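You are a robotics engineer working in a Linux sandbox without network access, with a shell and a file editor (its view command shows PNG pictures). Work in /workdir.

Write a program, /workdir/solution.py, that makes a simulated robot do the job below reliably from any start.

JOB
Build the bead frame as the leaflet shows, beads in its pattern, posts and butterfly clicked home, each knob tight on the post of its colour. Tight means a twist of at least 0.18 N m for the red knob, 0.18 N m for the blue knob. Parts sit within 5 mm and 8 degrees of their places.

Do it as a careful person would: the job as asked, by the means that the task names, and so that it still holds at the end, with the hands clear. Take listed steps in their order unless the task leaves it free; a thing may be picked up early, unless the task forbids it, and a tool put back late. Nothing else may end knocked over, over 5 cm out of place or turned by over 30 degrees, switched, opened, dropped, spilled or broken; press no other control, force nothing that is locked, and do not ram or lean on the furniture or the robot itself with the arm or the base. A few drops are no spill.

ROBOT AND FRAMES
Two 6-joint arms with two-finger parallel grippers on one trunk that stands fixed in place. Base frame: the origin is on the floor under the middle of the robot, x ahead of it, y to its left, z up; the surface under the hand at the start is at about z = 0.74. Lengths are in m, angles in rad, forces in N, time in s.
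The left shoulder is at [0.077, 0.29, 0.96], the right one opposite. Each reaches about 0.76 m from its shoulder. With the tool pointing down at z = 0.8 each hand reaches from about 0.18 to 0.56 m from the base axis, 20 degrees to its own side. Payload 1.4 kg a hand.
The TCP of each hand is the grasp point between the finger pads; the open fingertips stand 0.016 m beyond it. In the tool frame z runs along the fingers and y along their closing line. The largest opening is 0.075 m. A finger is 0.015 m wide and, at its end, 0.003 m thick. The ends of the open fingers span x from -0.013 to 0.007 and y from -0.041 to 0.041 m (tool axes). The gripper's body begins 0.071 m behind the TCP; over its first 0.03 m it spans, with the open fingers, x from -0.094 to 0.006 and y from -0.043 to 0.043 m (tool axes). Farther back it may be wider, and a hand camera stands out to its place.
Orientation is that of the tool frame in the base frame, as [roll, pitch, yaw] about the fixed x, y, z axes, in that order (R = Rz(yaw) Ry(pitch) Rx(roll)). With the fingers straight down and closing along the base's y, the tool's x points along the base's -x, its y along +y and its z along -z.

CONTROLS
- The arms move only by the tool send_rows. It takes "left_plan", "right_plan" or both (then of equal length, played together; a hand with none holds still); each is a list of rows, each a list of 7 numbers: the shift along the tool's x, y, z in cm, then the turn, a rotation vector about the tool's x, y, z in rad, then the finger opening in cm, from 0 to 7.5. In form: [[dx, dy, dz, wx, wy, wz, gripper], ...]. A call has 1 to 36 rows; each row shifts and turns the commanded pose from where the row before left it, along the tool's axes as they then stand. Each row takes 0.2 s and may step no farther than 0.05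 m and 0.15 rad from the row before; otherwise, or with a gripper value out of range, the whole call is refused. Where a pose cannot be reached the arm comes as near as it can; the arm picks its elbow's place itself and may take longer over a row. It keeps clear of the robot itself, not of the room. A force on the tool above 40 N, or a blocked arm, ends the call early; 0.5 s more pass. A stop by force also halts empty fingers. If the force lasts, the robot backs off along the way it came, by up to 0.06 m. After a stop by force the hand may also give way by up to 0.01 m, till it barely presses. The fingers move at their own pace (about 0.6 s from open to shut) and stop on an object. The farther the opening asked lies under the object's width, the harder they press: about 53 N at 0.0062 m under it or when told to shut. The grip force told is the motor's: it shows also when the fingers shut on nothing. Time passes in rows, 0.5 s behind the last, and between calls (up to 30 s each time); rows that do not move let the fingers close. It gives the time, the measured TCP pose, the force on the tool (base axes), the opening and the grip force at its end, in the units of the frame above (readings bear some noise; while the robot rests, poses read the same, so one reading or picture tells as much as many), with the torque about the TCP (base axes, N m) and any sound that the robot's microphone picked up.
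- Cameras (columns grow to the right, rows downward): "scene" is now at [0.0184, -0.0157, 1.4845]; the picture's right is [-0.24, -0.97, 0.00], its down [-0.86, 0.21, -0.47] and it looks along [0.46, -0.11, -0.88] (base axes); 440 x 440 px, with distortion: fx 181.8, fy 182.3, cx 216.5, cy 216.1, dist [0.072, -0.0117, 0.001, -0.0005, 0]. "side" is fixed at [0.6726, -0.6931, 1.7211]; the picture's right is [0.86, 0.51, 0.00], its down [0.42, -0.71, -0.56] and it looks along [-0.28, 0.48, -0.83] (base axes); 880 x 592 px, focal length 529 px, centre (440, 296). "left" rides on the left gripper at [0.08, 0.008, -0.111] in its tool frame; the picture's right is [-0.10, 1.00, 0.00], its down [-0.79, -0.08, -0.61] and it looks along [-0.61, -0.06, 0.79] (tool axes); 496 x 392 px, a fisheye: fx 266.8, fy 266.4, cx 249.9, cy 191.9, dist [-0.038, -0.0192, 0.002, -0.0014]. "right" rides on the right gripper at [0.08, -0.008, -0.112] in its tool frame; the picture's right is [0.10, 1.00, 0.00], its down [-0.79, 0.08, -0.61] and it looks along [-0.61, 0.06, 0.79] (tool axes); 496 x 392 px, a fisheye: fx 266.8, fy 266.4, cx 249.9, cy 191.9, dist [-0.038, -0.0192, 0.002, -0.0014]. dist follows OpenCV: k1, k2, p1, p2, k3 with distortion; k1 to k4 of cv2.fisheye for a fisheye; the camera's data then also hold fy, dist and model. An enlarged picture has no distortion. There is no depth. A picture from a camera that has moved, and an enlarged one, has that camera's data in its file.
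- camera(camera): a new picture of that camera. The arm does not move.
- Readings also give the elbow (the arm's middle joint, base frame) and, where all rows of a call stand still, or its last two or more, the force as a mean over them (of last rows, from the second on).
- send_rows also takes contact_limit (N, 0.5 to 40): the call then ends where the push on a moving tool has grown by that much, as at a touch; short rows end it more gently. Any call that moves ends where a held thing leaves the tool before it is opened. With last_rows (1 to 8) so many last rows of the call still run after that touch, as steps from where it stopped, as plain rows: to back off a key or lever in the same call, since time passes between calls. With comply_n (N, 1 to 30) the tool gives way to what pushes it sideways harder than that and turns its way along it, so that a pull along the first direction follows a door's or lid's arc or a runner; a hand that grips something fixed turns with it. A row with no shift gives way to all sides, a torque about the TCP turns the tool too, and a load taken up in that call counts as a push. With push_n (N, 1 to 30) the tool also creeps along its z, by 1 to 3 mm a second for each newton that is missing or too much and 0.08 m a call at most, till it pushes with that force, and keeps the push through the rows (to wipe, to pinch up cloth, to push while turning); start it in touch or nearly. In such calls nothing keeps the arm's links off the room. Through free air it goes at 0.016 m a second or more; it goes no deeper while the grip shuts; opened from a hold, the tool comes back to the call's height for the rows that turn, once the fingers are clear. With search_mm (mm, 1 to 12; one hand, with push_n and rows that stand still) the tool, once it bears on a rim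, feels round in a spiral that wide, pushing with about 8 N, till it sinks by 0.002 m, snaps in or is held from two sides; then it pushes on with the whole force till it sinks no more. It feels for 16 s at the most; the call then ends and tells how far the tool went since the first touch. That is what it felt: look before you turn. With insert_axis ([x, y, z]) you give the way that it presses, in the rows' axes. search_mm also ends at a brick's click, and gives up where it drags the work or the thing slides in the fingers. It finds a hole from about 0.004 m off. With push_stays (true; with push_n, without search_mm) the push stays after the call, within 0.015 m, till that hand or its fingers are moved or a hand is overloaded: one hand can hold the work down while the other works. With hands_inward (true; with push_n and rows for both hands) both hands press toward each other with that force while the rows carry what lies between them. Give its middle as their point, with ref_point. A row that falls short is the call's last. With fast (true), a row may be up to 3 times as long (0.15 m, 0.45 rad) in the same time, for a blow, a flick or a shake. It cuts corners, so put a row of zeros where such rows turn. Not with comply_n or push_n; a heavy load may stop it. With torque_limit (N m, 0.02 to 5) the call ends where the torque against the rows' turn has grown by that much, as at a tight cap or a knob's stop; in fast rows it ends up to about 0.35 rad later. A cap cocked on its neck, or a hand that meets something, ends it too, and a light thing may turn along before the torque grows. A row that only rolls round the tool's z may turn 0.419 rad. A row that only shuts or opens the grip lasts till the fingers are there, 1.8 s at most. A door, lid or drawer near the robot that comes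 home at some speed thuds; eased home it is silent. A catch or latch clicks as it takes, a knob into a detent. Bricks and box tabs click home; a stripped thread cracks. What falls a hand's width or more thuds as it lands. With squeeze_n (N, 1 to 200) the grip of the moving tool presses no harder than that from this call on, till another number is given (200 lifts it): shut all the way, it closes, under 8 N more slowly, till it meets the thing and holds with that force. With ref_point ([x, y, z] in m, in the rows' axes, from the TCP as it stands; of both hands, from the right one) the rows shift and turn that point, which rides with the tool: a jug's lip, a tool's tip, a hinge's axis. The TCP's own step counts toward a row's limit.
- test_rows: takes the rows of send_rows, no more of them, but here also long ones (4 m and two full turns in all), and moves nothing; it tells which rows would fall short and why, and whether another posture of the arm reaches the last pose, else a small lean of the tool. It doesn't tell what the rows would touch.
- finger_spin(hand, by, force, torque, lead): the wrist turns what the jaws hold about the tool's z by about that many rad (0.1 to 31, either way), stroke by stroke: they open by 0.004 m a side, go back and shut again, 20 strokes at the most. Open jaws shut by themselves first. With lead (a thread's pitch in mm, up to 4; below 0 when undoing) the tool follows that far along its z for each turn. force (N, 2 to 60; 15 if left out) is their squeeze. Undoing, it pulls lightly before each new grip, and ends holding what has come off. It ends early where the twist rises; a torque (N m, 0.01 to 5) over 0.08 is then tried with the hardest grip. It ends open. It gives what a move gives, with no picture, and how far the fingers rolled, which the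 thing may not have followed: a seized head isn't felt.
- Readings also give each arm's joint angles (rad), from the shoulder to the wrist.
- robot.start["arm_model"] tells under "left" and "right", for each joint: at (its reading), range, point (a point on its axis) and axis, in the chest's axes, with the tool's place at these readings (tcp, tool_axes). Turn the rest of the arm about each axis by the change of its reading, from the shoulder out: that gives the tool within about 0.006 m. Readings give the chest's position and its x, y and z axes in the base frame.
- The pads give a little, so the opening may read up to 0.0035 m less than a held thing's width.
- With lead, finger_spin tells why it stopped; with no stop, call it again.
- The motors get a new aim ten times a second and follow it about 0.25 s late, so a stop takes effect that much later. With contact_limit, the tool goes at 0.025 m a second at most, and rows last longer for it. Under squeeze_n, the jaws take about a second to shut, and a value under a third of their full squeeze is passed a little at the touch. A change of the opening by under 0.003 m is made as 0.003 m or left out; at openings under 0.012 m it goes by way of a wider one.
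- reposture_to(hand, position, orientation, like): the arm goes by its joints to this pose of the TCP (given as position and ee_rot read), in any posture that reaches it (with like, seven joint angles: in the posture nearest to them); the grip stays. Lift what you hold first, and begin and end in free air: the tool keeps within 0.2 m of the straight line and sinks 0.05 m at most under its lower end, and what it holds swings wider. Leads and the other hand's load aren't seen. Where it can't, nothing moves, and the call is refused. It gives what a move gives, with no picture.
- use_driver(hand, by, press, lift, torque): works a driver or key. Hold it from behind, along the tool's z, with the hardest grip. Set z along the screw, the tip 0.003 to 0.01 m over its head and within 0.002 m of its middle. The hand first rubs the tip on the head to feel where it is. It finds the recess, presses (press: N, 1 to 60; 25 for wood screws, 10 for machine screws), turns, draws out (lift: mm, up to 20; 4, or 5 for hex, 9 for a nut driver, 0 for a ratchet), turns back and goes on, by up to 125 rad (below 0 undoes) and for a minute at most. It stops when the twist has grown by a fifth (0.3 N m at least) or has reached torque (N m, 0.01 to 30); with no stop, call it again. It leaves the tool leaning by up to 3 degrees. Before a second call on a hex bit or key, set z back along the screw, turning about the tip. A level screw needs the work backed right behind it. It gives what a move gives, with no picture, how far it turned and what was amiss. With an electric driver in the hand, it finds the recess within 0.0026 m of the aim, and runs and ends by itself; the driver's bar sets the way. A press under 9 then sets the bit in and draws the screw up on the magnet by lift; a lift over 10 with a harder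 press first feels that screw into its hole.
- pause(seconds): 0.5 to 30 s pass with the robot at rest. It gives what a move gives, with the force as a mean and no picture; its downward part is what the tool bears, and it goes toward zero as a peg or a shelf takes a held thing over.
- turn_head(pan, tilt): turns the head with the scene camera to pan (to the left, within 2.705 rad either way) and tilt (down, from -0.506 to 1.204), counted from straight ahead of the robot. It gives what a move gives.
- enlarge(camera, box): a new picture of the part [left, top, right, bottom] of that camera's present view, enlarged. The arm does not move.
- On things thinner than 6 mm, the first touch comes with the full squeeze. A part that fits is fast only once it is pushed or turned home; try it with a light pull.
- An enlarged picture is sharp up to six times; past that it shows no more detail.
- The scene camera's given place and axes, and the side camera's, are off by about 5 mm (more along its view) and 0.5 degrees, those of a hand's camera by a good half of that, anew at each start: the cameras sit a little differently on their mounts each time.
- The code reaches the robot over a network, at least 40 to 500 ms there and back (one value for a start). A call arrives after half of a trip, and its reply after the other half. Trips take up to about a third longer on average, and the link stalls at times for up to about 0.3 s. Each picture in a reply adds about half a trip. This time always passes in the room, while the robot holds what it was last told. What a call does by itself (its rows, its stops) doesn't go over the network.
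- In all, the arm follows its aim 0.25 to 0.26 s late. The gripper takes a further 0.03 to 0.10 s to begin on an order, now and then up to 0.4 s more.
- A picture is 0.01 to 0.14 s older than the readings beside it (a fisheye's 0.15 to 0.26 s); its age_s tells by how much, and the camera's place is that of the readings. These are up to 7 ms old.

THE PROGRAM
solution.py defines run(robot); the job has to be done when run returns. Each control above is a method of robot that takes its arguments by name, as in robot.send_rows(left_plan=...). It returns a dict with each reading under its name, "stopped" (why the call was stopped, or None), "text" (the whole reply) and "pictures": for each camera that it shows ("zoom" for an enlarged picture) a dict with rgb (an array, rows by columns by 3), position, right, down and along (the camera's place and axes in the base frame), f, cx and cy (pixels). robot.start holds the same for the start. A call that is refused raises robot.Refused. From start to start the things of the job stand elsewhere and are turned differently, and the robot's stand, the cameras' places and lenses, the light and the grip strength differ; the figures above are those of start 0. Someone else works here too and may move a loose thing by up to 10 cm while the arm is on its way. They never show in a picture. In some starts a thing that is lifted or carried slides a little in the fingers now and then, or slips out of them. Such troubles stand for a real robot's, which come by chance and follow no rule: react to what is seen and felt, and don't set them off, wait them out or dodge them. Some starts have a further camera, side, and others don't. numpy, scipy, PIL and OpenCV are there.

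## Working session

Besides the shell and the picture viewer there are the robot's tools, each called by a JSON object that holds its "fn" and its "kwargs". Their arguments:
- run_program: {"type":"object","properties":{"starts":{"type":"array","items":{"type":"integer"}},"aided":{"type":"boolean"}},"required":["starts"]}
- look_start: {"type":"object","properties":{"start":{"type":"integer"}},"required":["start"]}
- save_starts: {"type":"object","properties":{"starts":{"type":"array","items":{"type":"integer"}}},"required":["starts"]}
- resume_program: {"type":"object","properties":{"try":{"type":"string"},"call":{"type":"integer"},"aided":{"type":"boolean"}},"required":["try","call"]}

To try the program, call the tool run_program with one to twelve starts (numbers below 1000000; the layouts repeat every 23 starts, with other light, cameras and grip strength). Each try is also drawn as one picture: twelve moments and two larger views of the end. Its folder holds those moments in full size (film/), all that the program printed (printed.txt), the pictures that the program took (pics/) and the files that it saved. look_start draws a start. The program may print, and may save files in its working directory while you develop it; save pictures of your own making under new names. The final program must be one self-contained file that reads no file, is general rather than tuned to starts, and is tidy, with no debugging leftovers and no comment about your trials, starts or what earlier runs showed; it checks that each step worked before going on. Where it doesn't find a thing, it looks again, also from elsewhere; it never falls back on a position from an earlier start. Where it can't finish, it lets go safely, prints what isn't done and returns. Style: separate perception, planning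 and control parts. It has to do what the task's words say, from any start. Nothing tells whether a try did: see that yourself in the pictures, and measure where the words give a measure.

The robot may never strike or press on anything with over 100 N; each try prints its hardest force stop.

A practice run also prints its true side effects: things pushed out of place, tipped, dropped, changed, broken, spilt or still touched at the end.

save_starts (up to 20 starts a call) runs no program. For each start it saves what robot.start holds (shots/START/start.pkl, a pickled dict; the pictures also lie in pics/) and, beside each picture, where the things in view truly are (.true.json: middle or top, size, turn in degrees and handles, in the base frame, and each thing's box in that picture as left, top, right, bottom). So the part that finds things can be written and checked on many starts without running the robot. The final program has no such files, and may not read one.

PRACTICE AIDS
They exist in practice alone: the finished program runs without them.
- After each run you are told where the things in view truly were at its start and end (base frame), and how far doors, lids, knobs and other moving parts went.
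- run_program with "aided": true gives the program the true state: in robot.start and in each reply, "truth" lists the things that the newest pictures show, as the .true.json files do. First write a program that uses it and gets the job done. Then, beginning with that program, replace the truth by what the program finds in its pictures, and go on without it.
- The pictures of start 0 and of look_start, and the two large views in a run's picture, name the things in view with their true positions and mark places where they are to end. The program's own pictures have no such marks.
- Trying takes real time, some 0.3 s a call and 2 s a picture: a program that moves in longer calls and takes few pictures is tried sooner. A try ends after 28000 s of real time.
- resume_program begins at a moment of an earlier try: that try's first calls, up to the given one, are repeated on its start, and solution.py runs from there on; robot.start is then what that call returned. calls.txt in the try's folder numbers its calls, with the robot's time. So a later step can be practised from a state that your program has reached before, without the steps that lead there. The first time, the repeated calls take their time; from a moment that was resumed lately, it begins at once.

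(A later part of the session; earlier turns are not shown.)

```bash
cd /workdir; cat src/i_job.py
```

```text
# ======================================================================================
# The job.
# ======================================================================================

TWIST = 0.36                             # what a knob is tightened to: twice the twist asked for, as its reading is rough
BESIDE = 0.012                           # a part that has strayed so far on its way down has missed its place


class Aim:
    """A held part on its way down to its seat. The offset is what touches have taught."""

    def __init__(self, arm, base, step, seat):
        self.arm, self.base, self.step, self.seat, self.offset = arm, base, step, seat, np.zeros(3)

    def tool(self, height):
        """The tool's pose that holds the part so far above its seat."""
        return frame(self.offset + Z * height) @ self.base.pose @ self.seat @ inverse(self.arm.load.pose)

    @property
    def miss(self):
        """From the seat to the part, at the end that goes in."""
        thing = self.arm.load.thing
        foot = thing.shape.centre * (1 - np.sign(self.seat[2, 2]))
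        return apply(thing.pose, foot) - apply(self.base.pose @ self.seat, foot) - self.offset

    @property
    def wide(self):
        """The level miss, at the worse end of a long part."""
        turn_miss = difference(self.arm.pose, self.tool(0))[5]
        return np.linalg.norm(self.miss[:2]) + abs(turn_miss) * self.arm.load.thing.shape.corners[:, 0].max()

    @property
    def height(self):
        return self.miss[2]

    def learn(self, excess):
        """The part has touched while it seemed so much too high. Pictures leave most doubt along the line of sight."""
        sight = unit((self.arm.pose @ self.arm.model.mount)[:3, 3] - apply(self.base.pose @ self.seat, Z * 0))
        self.offset = np.clip(self.offset + sight * excess / max(sight[2], 0.4), -0.008, 0.008)


class Job(Workshop):
    def __init__(self, robot):
        super().__init__(robot)
        self.steps, self.done, self.site, self.errands = [], 0, None, 3

    @property
    def mishaps(self):
        """Besides troubles and refusals: what a calculation raises when a picture gives it nothing to work on."""
        return Trouble, self.robot.Refused, ValueError, IndexError, np.linalg.LinAlgError, cv2.error

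    def persist(self, action, *arguments, tries=6):
        """Does the action, recovering and beginning it again when it runs into trouble."""
        for attempt in range(tries):
            try:
                if attempt and self.base:
                    self.recover()
                return action(*arguments)
            except self.mishaps as trouble:
                log(traceback.format_exc() * (not isinstance(trouble, Trouble)))
                print(f"Trouble: {trouble}.")
        raise Trouble("the same step has failed again and again")

    def do(self):
        self.persist(self.survey, tries=3)
        self.steps = building_steps(self.pattern)
        self.persist(self.calibrate, 6)
        self.margin = 0.02
        self.persist(self.take_stock)
        self.persist(self.set_up_base)
        self.persist(self.calibrate, 3)
        for step in self.steps:
            self.persist(self.build, step)
            self.done += 1

    # ---- getting things ready ----

    def holder(self):
        return next((arm for arm in self.arms.values() if arm.load), None)

    def shift_thing(self, plan):
        """Carries out a transfer on the table; false if there is none."""
        if plan:
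            self.put_down(self.take(plan), plan.end)
        return bool(plan)

    def bring_nearer(self, loose, goal):
        """Moves one of the loose things to a place from which it is easier to bring to the goal."""
        if not any(self.shift_thing(stopover(self.models, thing, self.others(thing), self.table, goal)) for thing in loose):
            if not any(self.rake_into_reach(thing) for thing in loose if not in_stand(thing)):
                raise Trouble(f"no {loose[0].kind} is within reach")

    def far_things(self):
        """The parts that only a rod or a post in the hand can rake nearer."""
        return [thing for thing in self.things if thing.seat is None and not in_stand(thing) and self.errands
                and beyond_fingers(self.nearest_arm(thing.centre).model, thing, self.others(thing))]

    def run_errands(self, arm):
        """Rakes such parts nearer while the hand has a tall part for it; only so many errands may go wrong."""
        for _ in range(3):
            far = [thing for thing in self.far_things() if self.nearest_arm(thing.centre) is arm]
            if not far:
                return
            self.errands -= 1
            self.check_load(arm)
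            drawn = self.rake_into_reach(far[0])
            self.errands += 1
            if not drawn:
                return

    def empty_hand(self):
        """Puts what is held on a free place of the table."""
        arm = self.holder()
        if arm:
            load = arm.load
            self.check_load(arm)
            pose = resting_place(self.models, arm.hand, load, self.others(load.thing), self.table)
            if pose is None:
                raise Trouble(f"there is no place to put the {load.thing.kind}")
            self.put_down(arm, pose)

    def clear_up_doubts(self):
        """From afar a fallen part looks much the same on any side, so a hand's camera has the last word."""
        for thing in [thing for thing in self.things if not thing.sure and thing.seat is None]:
            if thing.shape.radius < 0.05 and not self.make_sure(thing):
                self.things.remove(thing)
            elif "post" in thing.kind and not in_stand(thing):
                self.make_sure(thing)

    def make_way(self, thing, on_site):
        """Moves a part that lies on the building site, or that the frame would hem in; true if it has done so."""
        step = next((step for step in self.steps[::-1] if step.kind == thing.kind), None)
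        if step is None or in_stand(thing):
            return False
        built = frame_before(step, self.steps, self.site)
        if not on_site and not hemmed_in(self.models, thing, self.others(thing, self.base), built):
            return False
        return self.shift_thing(stopover(self.models, thing, self.others(thing), self.table, step.goal(self.site), built))

    def set_up_base(self):
        """Clears a place where both hands can work from above, and puts the base there."""
        self.empty_hand()
        stuck = set()
        for _ in range(8):
            self.clear_up_doubts()
            sites = [site for site in building_sites(self.models, self.base, self.things, self.table) if stuck.isdisjoint(site[1])]
            if not sites:
                break
            self.site, in_way = sites[0]
            goal = Goal([self.site], 0.02)
            if [thing for thing in self.others(self.base) if self.make_way(thing, thing in in_way)]:
                self.look_again()
            elif in_way:
                stuck.update(in_way)
            elif self.shift_thing(Planner(self.models, self.base, self.others(self.base)).transfer(goal)):
                return
            else:
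                self.bring_nearer([self.base], goal)
        raise Trouble("there is no room to build in")

    def fetch(self, step):
        """Gets a part for the step into a hand that can build it in."""
        goal, arm = step.goal(self.base.pose), self.holder()
        if arm and arm.load.thing.kind == step.kind and arm.load.failures < 3 and self.check_load(arm):
            if self.end_for(arm, goal) is not None:
                return arm
        self.empty_hand()
        self.clear_up_doubts()
        if not self.loose(step.kind):
            self.look_again()
            self.clear_up_doubts()
        if not self.loose(step.kind):
            if not (found := self.spot(step.kind, 0.2) or self.search(step.kind)):
                raise Trouble(f"no {step.kind} is to be found")
            self.things.append(found)
        for _ in range(4):
            loose = sorted(self.loose(step.kind), key=lambda thing: reaches(self.models, thing.centre).min())
            plans = [plan for stick in loose if stick.shape.tall for thing in self.far_things() if (plan := errand(
                self.models, self.nearest_arm(thing.centre).hand, stick, thing, self.others(stick, thing), goal))]
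            plans = plans or [plan for thing in loose if (plan := Planner(self.models, thing, self.others(thing)).transfer(goal))]
            if plans:
                return self.take(min(plans, key=lambda plan: plan.cost))
            self.bring_nearer(loose, goal)
        raise Trouble(f"no {step.kind} can be brought to its place")

    # ---- aiming ----

    def end_for(self, arm, goal):
        load = arm.load
        return Planner(self.models, load.thing, self.others(load.thing)).best_end(arm.hand, inverse(load.pose), load.width, goal)

    def hover(self, arm, step):
        """Brings the load to above its place, and measures it and the frame."""
        for _ in range(2):
            end = self.end_for(arm, step.goal(self.base.pose))
            if end is None:
                raise Trouble(f"the {step.kind} sits too far askew in the hand")
            aim = Aim(arm, self.base, step, inverse(self.base.pose) @ end)
            self.travel(arm, arm.model.solve(self.showing(aim)))
            if self.size_up(aim) < 0.012:
                break
        return aim

    def showing(self, aim):
        arm, tool = aim.arm, aim.tool(aim.step.depth + HOVER + 0.016)
        if aim.step.kind == "rail":
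            return tool
        return showing_pose(self.room(arm), tool, arm.load, self.others(arm.load.thing), self.base.pose, self.cameras.pose("scene"))

    def size_up(self, aim):
        """Measures the load and the frame, and tells how far the load has moved in the fingers."""
        load, before = aim.arm.load, aim.arm.load.pose
        self.check_load(aim.arm)
        sighted = self.sight(aim)
        if (load.thing.kind in STAND_DEPTH or not sighted) and (also := self.head_views(load.thing)):
            self.check_load(aim.arm, also=also)
        elif not sighted:
            raise Trouble("the frame is not where it was seen")
        return stray(load.thing.shape, load.pose, before)

    def sight(self, aim, just_seen=False):
        """Measures the frame under the load. The rail hides it from the hand's camera, so the head's looks at both."""
        if aim.step.kind == "rail":
            return self.check_frame("scene", just_seen) and self.watch_load(aim.arm)
        return self.check_frame(aim.arm.hand, just_seen)

    def align(self, aim):
        """Sinks to just above the first touch, looking and correcting on the way."""
        arm, rise = aim.arm, aim.step.depth + HOVER
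        arm.creep(aim.tool(rise + 0.010), aim.tool(rise + 0.006))
        for extra in (0.002, 0.0, -0.001, -0.002):
            self.sight(aim, True)
            log('  miss', mm(np.r_[aim.miss, difference(arm.pose, aim.tool(0))[3:]]))
            if extra <= 0 and aim.wide < (0.0015 if aim.step.slide else 0.0008):
                break
            arm.creep(aim.tool(rise + extra))

    def aim_at_rod(self, aim):
        """A rod leans a little in its hole; this aims a bead at its top."""
        rod = min((thing for thing in self.things if thing.kind == "rod"),
                  key=lambda thing: np.linalg.norm(thing.centre - (self.base.pose @ aim.seat)[:3, 3]))
        foot, top = sorted(apply(rod.pose, np.outer((0, ROD_LENGTH), Z)), key=lambda point: point[2])
        pose = self.examine(aim.arm.hand, rod, spread(rod.pose, [0.0003] * 3, (0.015, 0.015, 0.001), pivot=foot + Z * ROD_DEPTH / 2))
        if pose is not None:
            aim.offset = np.clip(apply(pose @ inverse(rod.pose), top) - top, -0.004, 0.004) * (1, 1, 0)

    # ---- building in ----

    def bear_down(self, aim, height, force=5):
        """Sinks with a light push till the part goes no farther or is at this height."""
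        for _ in range(5):
            before = aim.height
            aim.arm.press(force, rows=int(np.clip((before - height) / 0.002, 4, 16)))
            log('  bear', mm(np.r_[aim.miss, 0, 0, 0]))
            if before - aim.height < 0.001 or aim.wide > BESIDE or aim.height < height + 0.002 and aim.step.slide:
                break

    def draw_out(self, aim):
        aim.arm.relax()
        aim.arm.glide(raised(aim.arm.pose, max(0.004, aim.step.depth + HOVER + 0.008 - aim.height)), step=0.008)

    def try_again(self, aim):
        """Lifts the load off and measures it anew; what touches have taught holds only if it has not slid."""
        self.draw_out(aim)
        aim.arm.glide(self.showing(aim))
        grasp = inverse(aim.arm.load.pose)
        self.size_up(aim)
        if gap(grasp, inverse(aim.arm.load.pose))[0] > 0.003:
            aim.offset = np.zeros(3)

    def plug_in(self, aim):
        """Sets a part into its hole, or over its stud, as far as a light push takes it."""
        arm, step = aim.arm, aim.step
        inside = step.short + min(0.005, (step.depth - step.short) / 2)
        for attempt in range(4):
            self.align(aim)
            self.bear_down(aim, step.short - 0.002)
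            touch = aim.height
            if touch > max(step.depth - 0.006, inside - 0.0008) and (attempt > 1 or not arm.load.thing.shape.tall):
                arm.press(8, 4)
                self.bear_down(aim, step.short - 0.002)
            if step.short + 0.003 < aim.height < step.depth - 0.006 and aim.wide < 0.005:
                self.bear_down(aim, step.short, 9)
            if aim.height < (step.depth - 0.009 if "post" in step.kind else inside) and aim.wide < BESIDE:
                return
            aim.learn(touch - step.depth + (0.002 if arm.load.thing.shape.tall else 0.0005))
            log('LEARNED', aim.offset * 1000)
            self.try_again(aim)
        raise Trouble(f"the {step.kind} does not go in")

    def thread_on(self, aim):
        """Puts a bead over its rod, and takes it down as far as the hand has room."""
        arm, step, load = aim.arm, aim.step, aim.arm.load
        for _ in range(4):
            self.aim_at_rod(aim)
            self.align(aim)
            self.bear_down(aim, step.depth - 0.016)
            if aim.height > step.depth - 0.010:
                arm.press(6, 6)
                self.bear_down(aim, step.depth - 0.016)
            if aim.height < step.depth - 0.010 and aim.wide < BESIDE:
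                break
            self.try_again(aim)
        else:
            raise Trouble(f"the {step.kind} does not go over the rod")
        planner = Planner(self.models, load.thing, self.others(load.thing))
        height = planner.descent(arm.hand, inverse(load.pose), load.width, self.base.pose @ aim.seat, step.goal(self.base.pose))[1]
        aim.offset = np.zeros(3)
        arm.glide(aim.tool(min(height, step.depth - 0.02) + 0.002), step=0.005, contact_limit=14)
        log('  release', mm(np.r_[aim.miss, 0, 0, 0]), height)

    def lay_on(self, aim):
        """Sets the rail over both studs. Where it rests on one, more pushing would tip it and wedge it on the other."""
        arm, step = aim.arm, aim.step
        for _ in range(4):
            self.align(aim)
            for force in (5, 5, 5, 7, 9):
                arm.press(force, rows=int(np.clip(aim.height / 0.002, 4, 16)))
                if aim.height > 0.012:
                    self.check_load(arm)
                tip = POST_PLACES["blue"] * abs(arm.load.thing.pose[2, 0])
                log('  lay', mm(np.r_[aim.miss, 0, 0, 0]), round(tip * 1000, 1))
                if not 0.0025 < aim.height < step.depth - 0.005 or tip > 0.004:
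                    break
            if aim.height < 0.005 and aim.wide < BESIDE:
                return
            arm.relax()
            arm.glide(aim.tool(aim.height + tip), step=0.004, swing=0.02)
            self.try_again(aim)
        raise Trouble("the rail does not go over the studs")

    def click_home(self, arm):
        """Pushes harder and harder till the part is heard to snap in; false if it is not, or if it gives way sideways."""
        start, snaps = arm.pose, arm.snaps
        for force in (9, 13, 17, 21, 25, 30):
            if arm.snaps > snaps or np.linalg.norm(difference(arm.pose, start)[:2]) > 0.008:
                break
            arm.brace(force - 3)
            arm.press(force)
            log('  click', force, mm(difference(arm.pose, start)))
        arm.brace(0)
        arm.press(1)
        return arm.snaps > snaps

    def set_in(self, step):
        """Fetches a part and puts it in its place; a knob is left on the start of its thread, still in the fingers."""
        arm = self.fetch(step)
        if arm.load.thing.shape.tall:
            self.run_errands(arm)
        aim, snaps = self.hover(arm, step), arm.snaps
        try:
            (self.thread_on if step.slide else self.lay_on if step.kind == "rail" else self.plug_in)(aim)
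        except Trouble:
            arm.load.failures += 1
            if arm.width > arm.load.width - 0.008:
                self.draw_out(aim)
            raise
        down, step.part, arm.load = aim.height < 0.006, arm.load.thing, None
        step.part.seat = raised(aim.seat, step.short * step.kind.endswith("knob"))
        self.set_base(self.base.pose)
        if step.clicks:
            step.clicked = arm.snaps > snaps or down and self.click_home(arm)
            if not step.clicked:
                arm.relax()
        if not step.kind.endswith("knob"):
            self.let_go(arm)
        return arm

    def press_home(self, step):
        """Takes hold afresh of a part that stands in its hole, and pushes it in."""
        part = step.part
        plan = Planner(self.models, part, self.others(part)).transfer(Goal([part.pose], 0.0, slant=step.slant))
        if plan is None:
            raise Trouble(f"there is no way to get hold of the {part.kind}")
        arm = self.grip(plan)
        step.clicked = self.click_home(arm)
        self.let_go(arm)
        if not step.clicked:
            part.failed_grasps.append(plan.grasp)
            raise Trouble(f"the {part.kind} has not clicked home")
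        return arm

    def grip_knob(self, arm, knob):
        """Shuts the fingers on a knob on its stud, with the wrist wound back for a stroke."""
        arm.fingers(0.050)
        if not arm.at(knob):
            tools = about_knob(knob, np.arange(0, 360, 10) * DEG)
            tool = tools[np.argmax(arm.model.slack(arm.model.solve(tools)))]
            self.travel(arm, arm.model.solve(raised(tool, 0.03)))
            self.follow_knob(arm, knob)
            arm.creep(*between(arm.pose, stroke(arm.model, knob, arm.pose, 1)[0], 3))
        arm.glide(*stroke(arm.model, knob, arm.pose, 1)[::2], swing=0.14)
        self.follow_knob(arm, knob)
        arm.creep(stroke(arm.model, knob, arm.pose, 1)[0])
        arm.fingers(0)

    def follow_knob(self, arm, knob):
        """Measures how far down the knob has come, and where it has taken the frame."""
        pose = self.examine(arm.hand, knob, spread(knob.pose, [0.003] * 3, (0.006, 0.006, 0.3), pivot=knob.centre))
        if pose is None:
            raise Trouble(f"the {knob.kind} is not to be seen on its stud")
        knob.seat = flat(*knob.seat[:2, 3], heading(inverse(self.base.pose) @ pose), pose[2, 3] - self.base.pose[2, 3])
        self.set_base(shift(*(pose - knob.pose)[:2, 3]) @ self.base.pose)

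    def tighten(self, arm, tools, drag):
        """Turns through a stroke in small steps; true as soon as the twist has got high enough."""
        twists = [0.0]
        for tool in tools[1:]:
            twists.append(arm.glide(tool, swing=0.14)[arm.hand + "_moment"][2] - drag)
            if np.mean(twists[-2:]) > TWIST or twists[-1] > 1.5 * TWIST:
                log('  twists', np.round(twists[-6:], 2))
                return True
        return False

    def screw_tight(self, arm, step):
        """Turns the knob down in long strokes, and from near its seat on in small steps till it is tight."""
        knob, drags, resists, highest = step.part, [0.08], False, step.short
        for number in range(24):
            if number or not arm.at(knob):
                self.grip_knob(arm, knob)
            height, tools = knob.seat[2, 3] - step.seat[2, 3], stroke(arm.model, knob, arm.pose, -1)[::2]
            highest = max(highest, height)
            log('  stroke', round(height * 1000, 2), resists, drags[-1])
            if highest - height < step.short - 0.0035 and not resists:
                push = {"push_n": 3} if highest - height < 0.002 else {}
                reply = arm.glide(*tools, swing=0.14, torque_limit=0.4, **push)
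                drags.append(reply[arm.hand + "_moment"][2])
                resists = bool(reply["stopped"]) or drags[-1] > 0.28
            elif self.tighten(arm, tools, np.clip(np.median(drags), 0.04, 0.15)):
                arm.fingers(0.050)
                self.back_away(arm, 0.03)
                knob.seat = frame(step.seat[:3, 3], knob.seat[:3, :3])
                return
            else:
                resists = False
        raise Trouble(f"the {knob.kind} does not get tight")

    def reclaim(self, step):
        """After a mishap with a part that was let go in its place: it counts as loose again if it turns up elsewhere."""
        step.setbacks += 1
        if found := self.spot(step.kind, 0.5) or step.setbacks == 2 and self.search(step.kind):
            self.things = self.others(step.part) + [found]
            step.part, step.clicked, step.setbacks = None, False, 0

    def build(self, step):
        """Does one step of the leaflet, or what is left of it after a mishap."""
        if step.part:
            self.reclaim(step)
        elif step is self.steps[0] and stray(self.base.shape, self.base.pose, self.site) > 0.03:
            self.set_up_base()
        arm = self.nearest_arm(step.part.centre) if step.part else self.set_in(step)
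        if step.kind.endswith("knob"):
            self.screw_tight(arm, step)
        if step.clicks and not step.clicked:
            arm = self.press_home(step)
        self.inspect(arm, step)

    def inspect(self, arm, step):
        """Looks whether the part, now let go, sits in its place."""
        part = step.part
        for _ in self.viewpoints(arm, part, 3):
            if self.check_frame(arm.hand) and self.find_again(arm, part):
                off = part.centre - apply(self.base.pose @ step.seat, part.shape.centre)
                log('RESULT', part.kind, mm(np.r_[off, 0, 0, 0]))
                self.set_base(self.base.pose)
                sight = unit(part.centre - self.cameras.pose(arm.hand)[:3, 3])
                if np.linalg.norm(off - 0.5 * sight * (off @ sight)) < 0.005:
                    return
        raise Trouble(f"the {part.kind} is not in its place")

    def wind_up(self):
        """Leaves the hands empty and clear, and says what is left to do."""
        for action in [self.empty_hand] + [functools.partial(self.park, arm) for arm in self.arms.values()]:
            try:
                action()
            except self.mishaps as trouble:
                print(f"Trouble: {trouble}.")
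        left = [step.kind for step in self.steps[self.done:]] if self.steps else ["everything"]
        print("Not built in: " + ", ".join(left) + "." if left else "The bead frame is built.")


def run(robot):
    job = Job(robot)
    try:
        job.do()
    except Trouble as trouble:
        print(f"Giving up: {trouble}.")
    job.wind_up()
```

```bash
cd /workdir; awk -F'[][ ]' '$2>=1130' runs/048_start171/log.txt | cut -c1-200 | head -150; ls runs/048_start171 | head -100 | tr '\n' ' '
```

```text
[1132 1336s]   fit red knob 1 (2.1 0.7 -0.8 | 0.0 -0.1 -0.9) sup 0.97 mer 0.95 n 143
[1134 1338s]   stroke 1.35 False 0.12
[1166 1366s]   twists [0.07 0.15 0.21 0.32 0.37 0.47]
[1169 1368s]   fit base 1 (-9.7 2.2 0.3 | 0.0 0.4 -5.8) sup 0.97 mer 0.97 n 197
[1171 1368s]   refine base 2 (0.6 0.4 -0.5 | 0.1 -0.0 -0.1) sup 0.95 mer 0.96 n 356 z 0.7397
[1172 1368s]   fit red knob 1 (-1.0 0.3 0.3 | 0.0 -0.0 15.3) sup 0.99 mer 0.97 n 91
[1172 1368s] RESULT red knob (-1.0 0.3 0.3 | 0.0 0.0 0.0)
[1172 1368s] CHECKPOINT built 16
[1172 1368s] BUILD 16 blue knob
[1172 1368s] empty_hand
[1172 1368s]   plan right blue knob [ 0.384 -0.491  0.75 ] slant 0 cost 2.2 to [ 0.283 -0.464  0.939]
[1172 1368s] take right
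[1175 1376s]   fit blue knob 1 (-3.4 -2.7 -0.8 | 0.0 0.0 -2.3) sup 0.96 mer 0.92 n 155
[1177 1378s]   fit blue knob 1 (-0.1 -0.9 -1.0 | 0.0 0.1 -2.6) sup 0.99 mer 0.99 n 154
[1181 1382s]   gripping (0.4 0.3 0.3 | 0.1 -0.0 0.3)
[1183 1385s] hover right blue knob
[1186 1388s]   fit blue knob 1 (-0.0 -0.3 -0.3 | -0.5 0.5 -0.7) sup 0.94 mer 0.92 n 108
[1187 1388s]   fit base 1 (-0.1 -1.9 1.1 | -0.3 0.0 0.0) sup 0.88 mer 0.86 n 177
[1189 1388s]   refine base 2 (-0.2 -0.3 0.4 | -0.0 0.1 -0.0) sup 0.94 mer 0.92 n 412 z 0.7415
[1194 1393s]   refine base 2 (0.2 0.1 -0.2 | -0.1 -0.0 0.1) sup 0.93 mer 0.92 n 403 z 0.7412
[1194 1393s]   miss (0.5 -0.2 26.5 | 0.1 -0.0 -0.1)
[1198 1395s]   refine base 2 (0.1 -0.2 0.2 | 0.0 -0.0 -0.1) sup 0.94 mer 0.94 n 390 z 0.7414
[1198 1395s]   miss (-0.7 0.5 21.9 | 0.0 -0.2 -0.2)
[1202 1397s]   refine base 2 (-0.4 0.1 -0.3 | -0.0 0.1 0.0) sup 0.95 mer 0.95 n 391 z 0.7411
[1202 1397s]   miss (-0.2 0.3 20.5 | 0.0 -0.1 0.0)
[1203 1400s]   bear (0.1 -0.1 10.3 | 0.0 0.0 0.0)
[1204 1401s]   bear (-0.0 -0.4 10.5 | 0.0 0.0 0.0)
[1205 1418s]   call send_rows right {'push_n': 8, 'search_mm': 4} F [-3.9, 2.7, 10.3] w 0.0314 the right tool went since the first touch: [0.0003, 0.0, -0.0004]
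[1206 1420s]   bear (-0.5 -1.5 9.4 | 0.0 0.0 0.0)
[1206 1420s]   stroke 7.5 False 0.08
[1211 1436s]   fit blue knob 1 (-14.4 5.5 -0.1 | 0.0 0.1 27.4) sup 0.52 mer 0.49 n 141
[1213 1439s]   stroke 8.21 False 0.08
[1216 1456s]   call send_rows right {} F [-1.5, 1.7, -2.6] w 0.0496 heard: thud
[1218 1456s]   fit blue knob 1 (-7.1 -12.7 -1.6 | 0.1 0.1 2.1) sup 0.25 mer 0.23 n 121
[1218 1456s] PRINT Trouble: the blue knob is not to be seen on its stud.
[1218 1456s] recover
[1219 1458s] look_again
[1228 1464s]   fit base 1 (14.2 -3.7 0.6 | -0.0 0.1 0.1) sup 0.74 mer 0.71 n 672
[1228 1464s]   fit base 1 (14.4 -3.8 0.3 | -0.0 0.1 0.1) sup 0.75 mer 0.71 n 674
[1228 1464s]   fit base 1 (3.6 -2.1 -0.1 | -0.0 -0.0 -2.7) sup 0.13 mer 0.13 n 608
[1228 1464s]   fit base 1 (14.5 -3.9 0.3 | -0.0 0.1 12.1) sup 0.74 mer 0.71 n 674
[1228 1464s]   fit base 1 (51.9 7.7 0.1 | -0.0 -0.0 -1.8) sup 0.10 mer 0.11 n 523
[1228 1464s]   fit base 1 (-4.5 2.4 0.2 | -0.0 0.0 5.5) sup 0.12 mer 0.11 n 672
[1228 1464s]   fit base 1 (2.1 -6.2 -0.1 | -0.0 0.0 2.8) sup 0.12 mer 0.13 n 453
[1228 1464s]   fit base 1 (3.6 -4.5 -0.5 | -0.0 0.0 2.4) sup 0.05 mer 0.05 n 669
[1228 1464s]   fit base 1 (-4.7 1.0 -0.1 | 0.0 -0.0 -0.1) sup 0.11 mer 0.11 n 655
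[1228 1464s]   fit base 1 (-4.6 1.2 -0.1 | -0.0 -0.0 -0.1) sup 0.11 mer 0.11 n 677
[1228 1464s]   fit base 1 (2.5 0.3 0.3 | -0.0 0.1 -0.1) sup 0.52 mer 0.50 n 658
[1228 1464s]   fit base 1 (2.5 0.1 0.3 | -0.0 0.1 -0.1) sup 0.74 mer 0.71 n 674
[1228 1464s]   fit base 1 (-93.5 -44.7 0.3 | -0.0 0.1 -0.1) sup 0.52 mer 0.50 n 658
[1228 1464s]   fit base 1 (-93.5 -44.9 0.2 | -0.0 0.1 -0.1) sup 0.75 mer 0.71 n 673
[1228 1464s]   fit base 1 (2.4 -19.5 -0.0 | 0.0 -0.0 5.1) sup 0.05 mer 0.06 n 612
[1228 1464s]   fit base 1 (-2.1 21.9 0.1 | -0.1 0.1 -0.1) sup 0.07 mer 0.07 n 672
[1228 1464s]   gone [] new [] missing [] base [ 0.2965 -0.3299] -96.1
[1228 1464s] BUILD 16 blue knob
[1228 1464s] reclaim blue knob
[1228 1464s] spot  
[1236 1464s] make_sure blue knob
[1240 1495s]   fit blue knob 1 (5.9 2.7 -4.4 | -0.0 0.0 -44.5) sup 0.24 mer 0.27 n 132
[1240 1495s] PRINT Trouble: the blue knob is not to be seen on its stud.
[1240 1495s] recover
[1241 1497s] look_again
[1250 1500s]   fit base 1 (0.0 -0.0 0.3 | -0.1 0.1 0.0) sup 0.75 mer 0.71 n 673
[1250 1500s]   fit base 1 (0.0 -0.0 0.2 | -0.0 0.1 0.0) sup 0.75 mer 0.71 n 673
[1250 1500s]   fit base 1 (0.0 0.2 0.2 | -0.0 0.0 -11.5) sup 0.65 mer 0.61 n 651
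[1250 1500s]   fit base 1 (0.0 -0.0 0.3 | -0.0 0.1 12.0) sup 0.75 mer 0.72 n 674
[1250 1500s]   fit base 1 (-0.1 0.1 0.1 | -0.0 0.0 2.3) sup 0.14 mer 0.13 n 512
[1250 1500s]   fit base 1 (0.6 -0.8 -0.1 | -0.0 0.0 1.4) sup 0.14 mer 0.12 n 677
[1250 1500s]   fit base 1 (0.2 0.6 -0.3 | 0.0 0.0 1.8) sup 0.13 mer 0.14 n 462
[1250 1500s]   fit base 1 (0.5 -0.9 0.1 | -0.0 0.0 -0.7) sup 0.11 mer 0.09 n 684
[1250 1500s]   fit base 1 (-4.5 1.4 0.2 | 0.0 -0.0 -0.1) sup 0.11 mer 0.10 n 654
[1250 1500s]   fit base 1 (-4.6 1.4 0.1 | -0.0 -0.0 -0.1) sup 0.11 mer 0.11 n 676
[1250 1500s]   fit base 1 (2.5 0.3 0.3 | -0.0 0.1 -0.1) sup 0.52 mer 0.50 n 658
[1250 1500s]   fit base 1 (2.5 0.0 0.3 | -0.0 0.1 -0.1) sup 0.75 mer 0.71 n 673
[1250 1500s]   fit base 1 (-93.5 -44.7 0.2 | -0.0 0.1 -0.1) sup 0.52 mer 0.50 n 658
[1250 1500s]   fit base 1 (-93.5 -45.0 0.2 | -0.0 0.1 -0.1) sup 0.75 mer 0.71 n 673
[1250 1500s]   fit base 1 (-6.7 -17.6 0.4 | 0.1 -0.0 -0.1) sup 0.06 mer 0.06 n 629
[1250 1500s]   fit base 1 (-7.1 15.4 0.6 | 0.0 0.0 -3.5) sup 0.05 mer 0.06 n 670
[1250 1500s]   gone [] new [] missing [] base [ 0.2965 -0.33  ] -96.1
[1250 1500s] BUILD 16 blue knob
[1250 1500s] reclaim blue knob
[1250 1500s] spot  
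[1258 1500s] make_sure blue knob
[1258 1500s] search 
[1261 1534s] empty_hand
[1261 1534s] make_sure blue knob
[1267 1547s] look_again
[1276 1552s]   fit base 1 (-0.0 0.0 0.4 | -0.1 0.1 0.0) sup 0.79 mer 0.78 n 642
[1276 1552s]   gone [] new [('blue knob', [0.238, -0.385, 0.75], 0, np.float64(0.77))] missing [] base [ 0.2964 -0.3299] -96.1
[1276 1552s] make_sure blue knob
[1276 1552s] spot  
[1284 1552s] make_sure blue knob
[1287 1565s]   made sure blue knob 90 0 0.96 (0.7 0.5 -7.2 | 0.0 0.0 0.0)
[1287 1565s] rake_into_reach blue knob
[1287 1565s] PRINT Trouble: no blue knob is within reach.
[1287 1565s] recover
[1288 1573s] look_again
[1297 1576s]   fit base 1 (-0.0 -0.0 0.4 | -0.1 0.1 0.0) sup 0.79 mer 0.78 n 643
[1297 1576s]   gone [] new [] missing [] base [ 0.2964 -0.3299] -96.1
[1297 1576s] BUILD 16 blue knob
[1297 1576s] empty_hand
[1297 1576s] rake_into_reach blue knob
[1297 1576s] PRINT Trouble: no blue knob is within reach.
[1297 1576s] recover
[1297 1576s] look_again
[1305 1576s]   fit base 1 (-0.0 -0.0 0.4 | -0.1 0.1 -0.0) sup 0.79 mer 0.78 n 643
[1305 1576s]   gone [] new [] missing [] base [ 0.2964 -0.3299] -96.1
[1305 1576s] BUILD 16 blue knob
[1305 1576s] empty_hand
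[1305 1576s] rake_into_reach blue knob
[1305 1576s] PRINT Trouble: no blue knob is within reach.
[1305 1576s] recover
[1305 1576s] look_again
[1313 1576s]   fit base 1 (0.0 0.0 0.4 | -0.1 0.1 0.0) sup 0.79 mer 0.77 n 643
[1313 1576s]   gone [] new [] missing [] base [ 0.2964 -0.3299] -96.1
[1313 1576s] BUILD 16 blue knob
[1313 1576s] empty_hand
[1313 1576s] rake_into_reach blue knob
[1313 1576s] PRINT Trouble: no blue knob is within reach.
[1313 1576s] PRINT Giving up: the same step has failed again and again.
[1313 1576s] empty_hand
[1313 1576s] PRINT Not built in: blue knob, butterfly.
[1313 1576s] real 1988 cpu 263
calls.txt ck0204.pkl ck0249.pkl ck0291.pkl ck0339.pkl ck0379.pkl ck0412.pkl ck0447.pkl ck0509.pkl ck0546.pkl ck0580.pkl ck0622.pkl ck0685.pkl ck0718.pkl ck0772.pkl ck0829.pkl ck0878.pkl ck1172.pkl f0072_base.jpg f0099_rail.jpg f0104_rail.jpg f0114_rail.jpg f0126_rail.jpg f0137_base.jpg f0141_base.jpg f0148_base.jpg f0162_base.jpg f0176_base.jpg f0208_rod.jpg f0211_rod.jpg f0219_stand.jpg f0220_rod.jpg f0223_rod.jpg f0225_base.jpg f0228_rod.jpg f0245_base.jpg f0249_rod.jpg f0252_rod.jpg f0256_rod.jpg f0265_stand.jpg f0266_rod.jpg f0269_rod.jpg f0271_base.jpg f0274_rod.jpg f0289_base.jpg f0291_rod.jpg f0295_rod.jpg f0299_rod.jpg f0308_stand.jpg f0309_rod.jpg f0313_rod.jpg f0315_base.jpg f0318_rod.jpg f0337_base.jpg f0339_rod.jpg f0343_ball.jpg f0346_ball.jpg f0355_ball.jpg f0356_base.jpg f0359_rod.jpg f0375_base.jpg f0379_ball.jpg f0383_cube.jpg f0386_cube.jpg f0394_cube.jpg f0395_base.jpg f0396_rod.jpg f0409_base.jpg f0412_cube.jpg f0416_drum.jpg f0419_drum.jpg f0428_drum.jpg f0429_base.jpg f0430_rod.jpg f0444_base.jpg f0447_drum.jpg f0452_drum.jpg f0454_drum.jpg f0462_drum.jpg f0471_drum.jpg f0475_drum.jpg f0478_drum.jpg f0486_drum.jpg f0487_base.jpg f0490_rod.jpg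 f0505_base.jpg f0509_drum.jpg f0512_ball.jpg f0515_ball.jpg f0524_ball.jpg f0525_base.jpg f0528_rod.jpg f0543_base.jpg f0546_ball.jpg f0550_cube.jpg f0553_cube.jpg f0562_cube.jpg f0563_base.jpg f0565_rod.jpg f0577_base.jpg 
```

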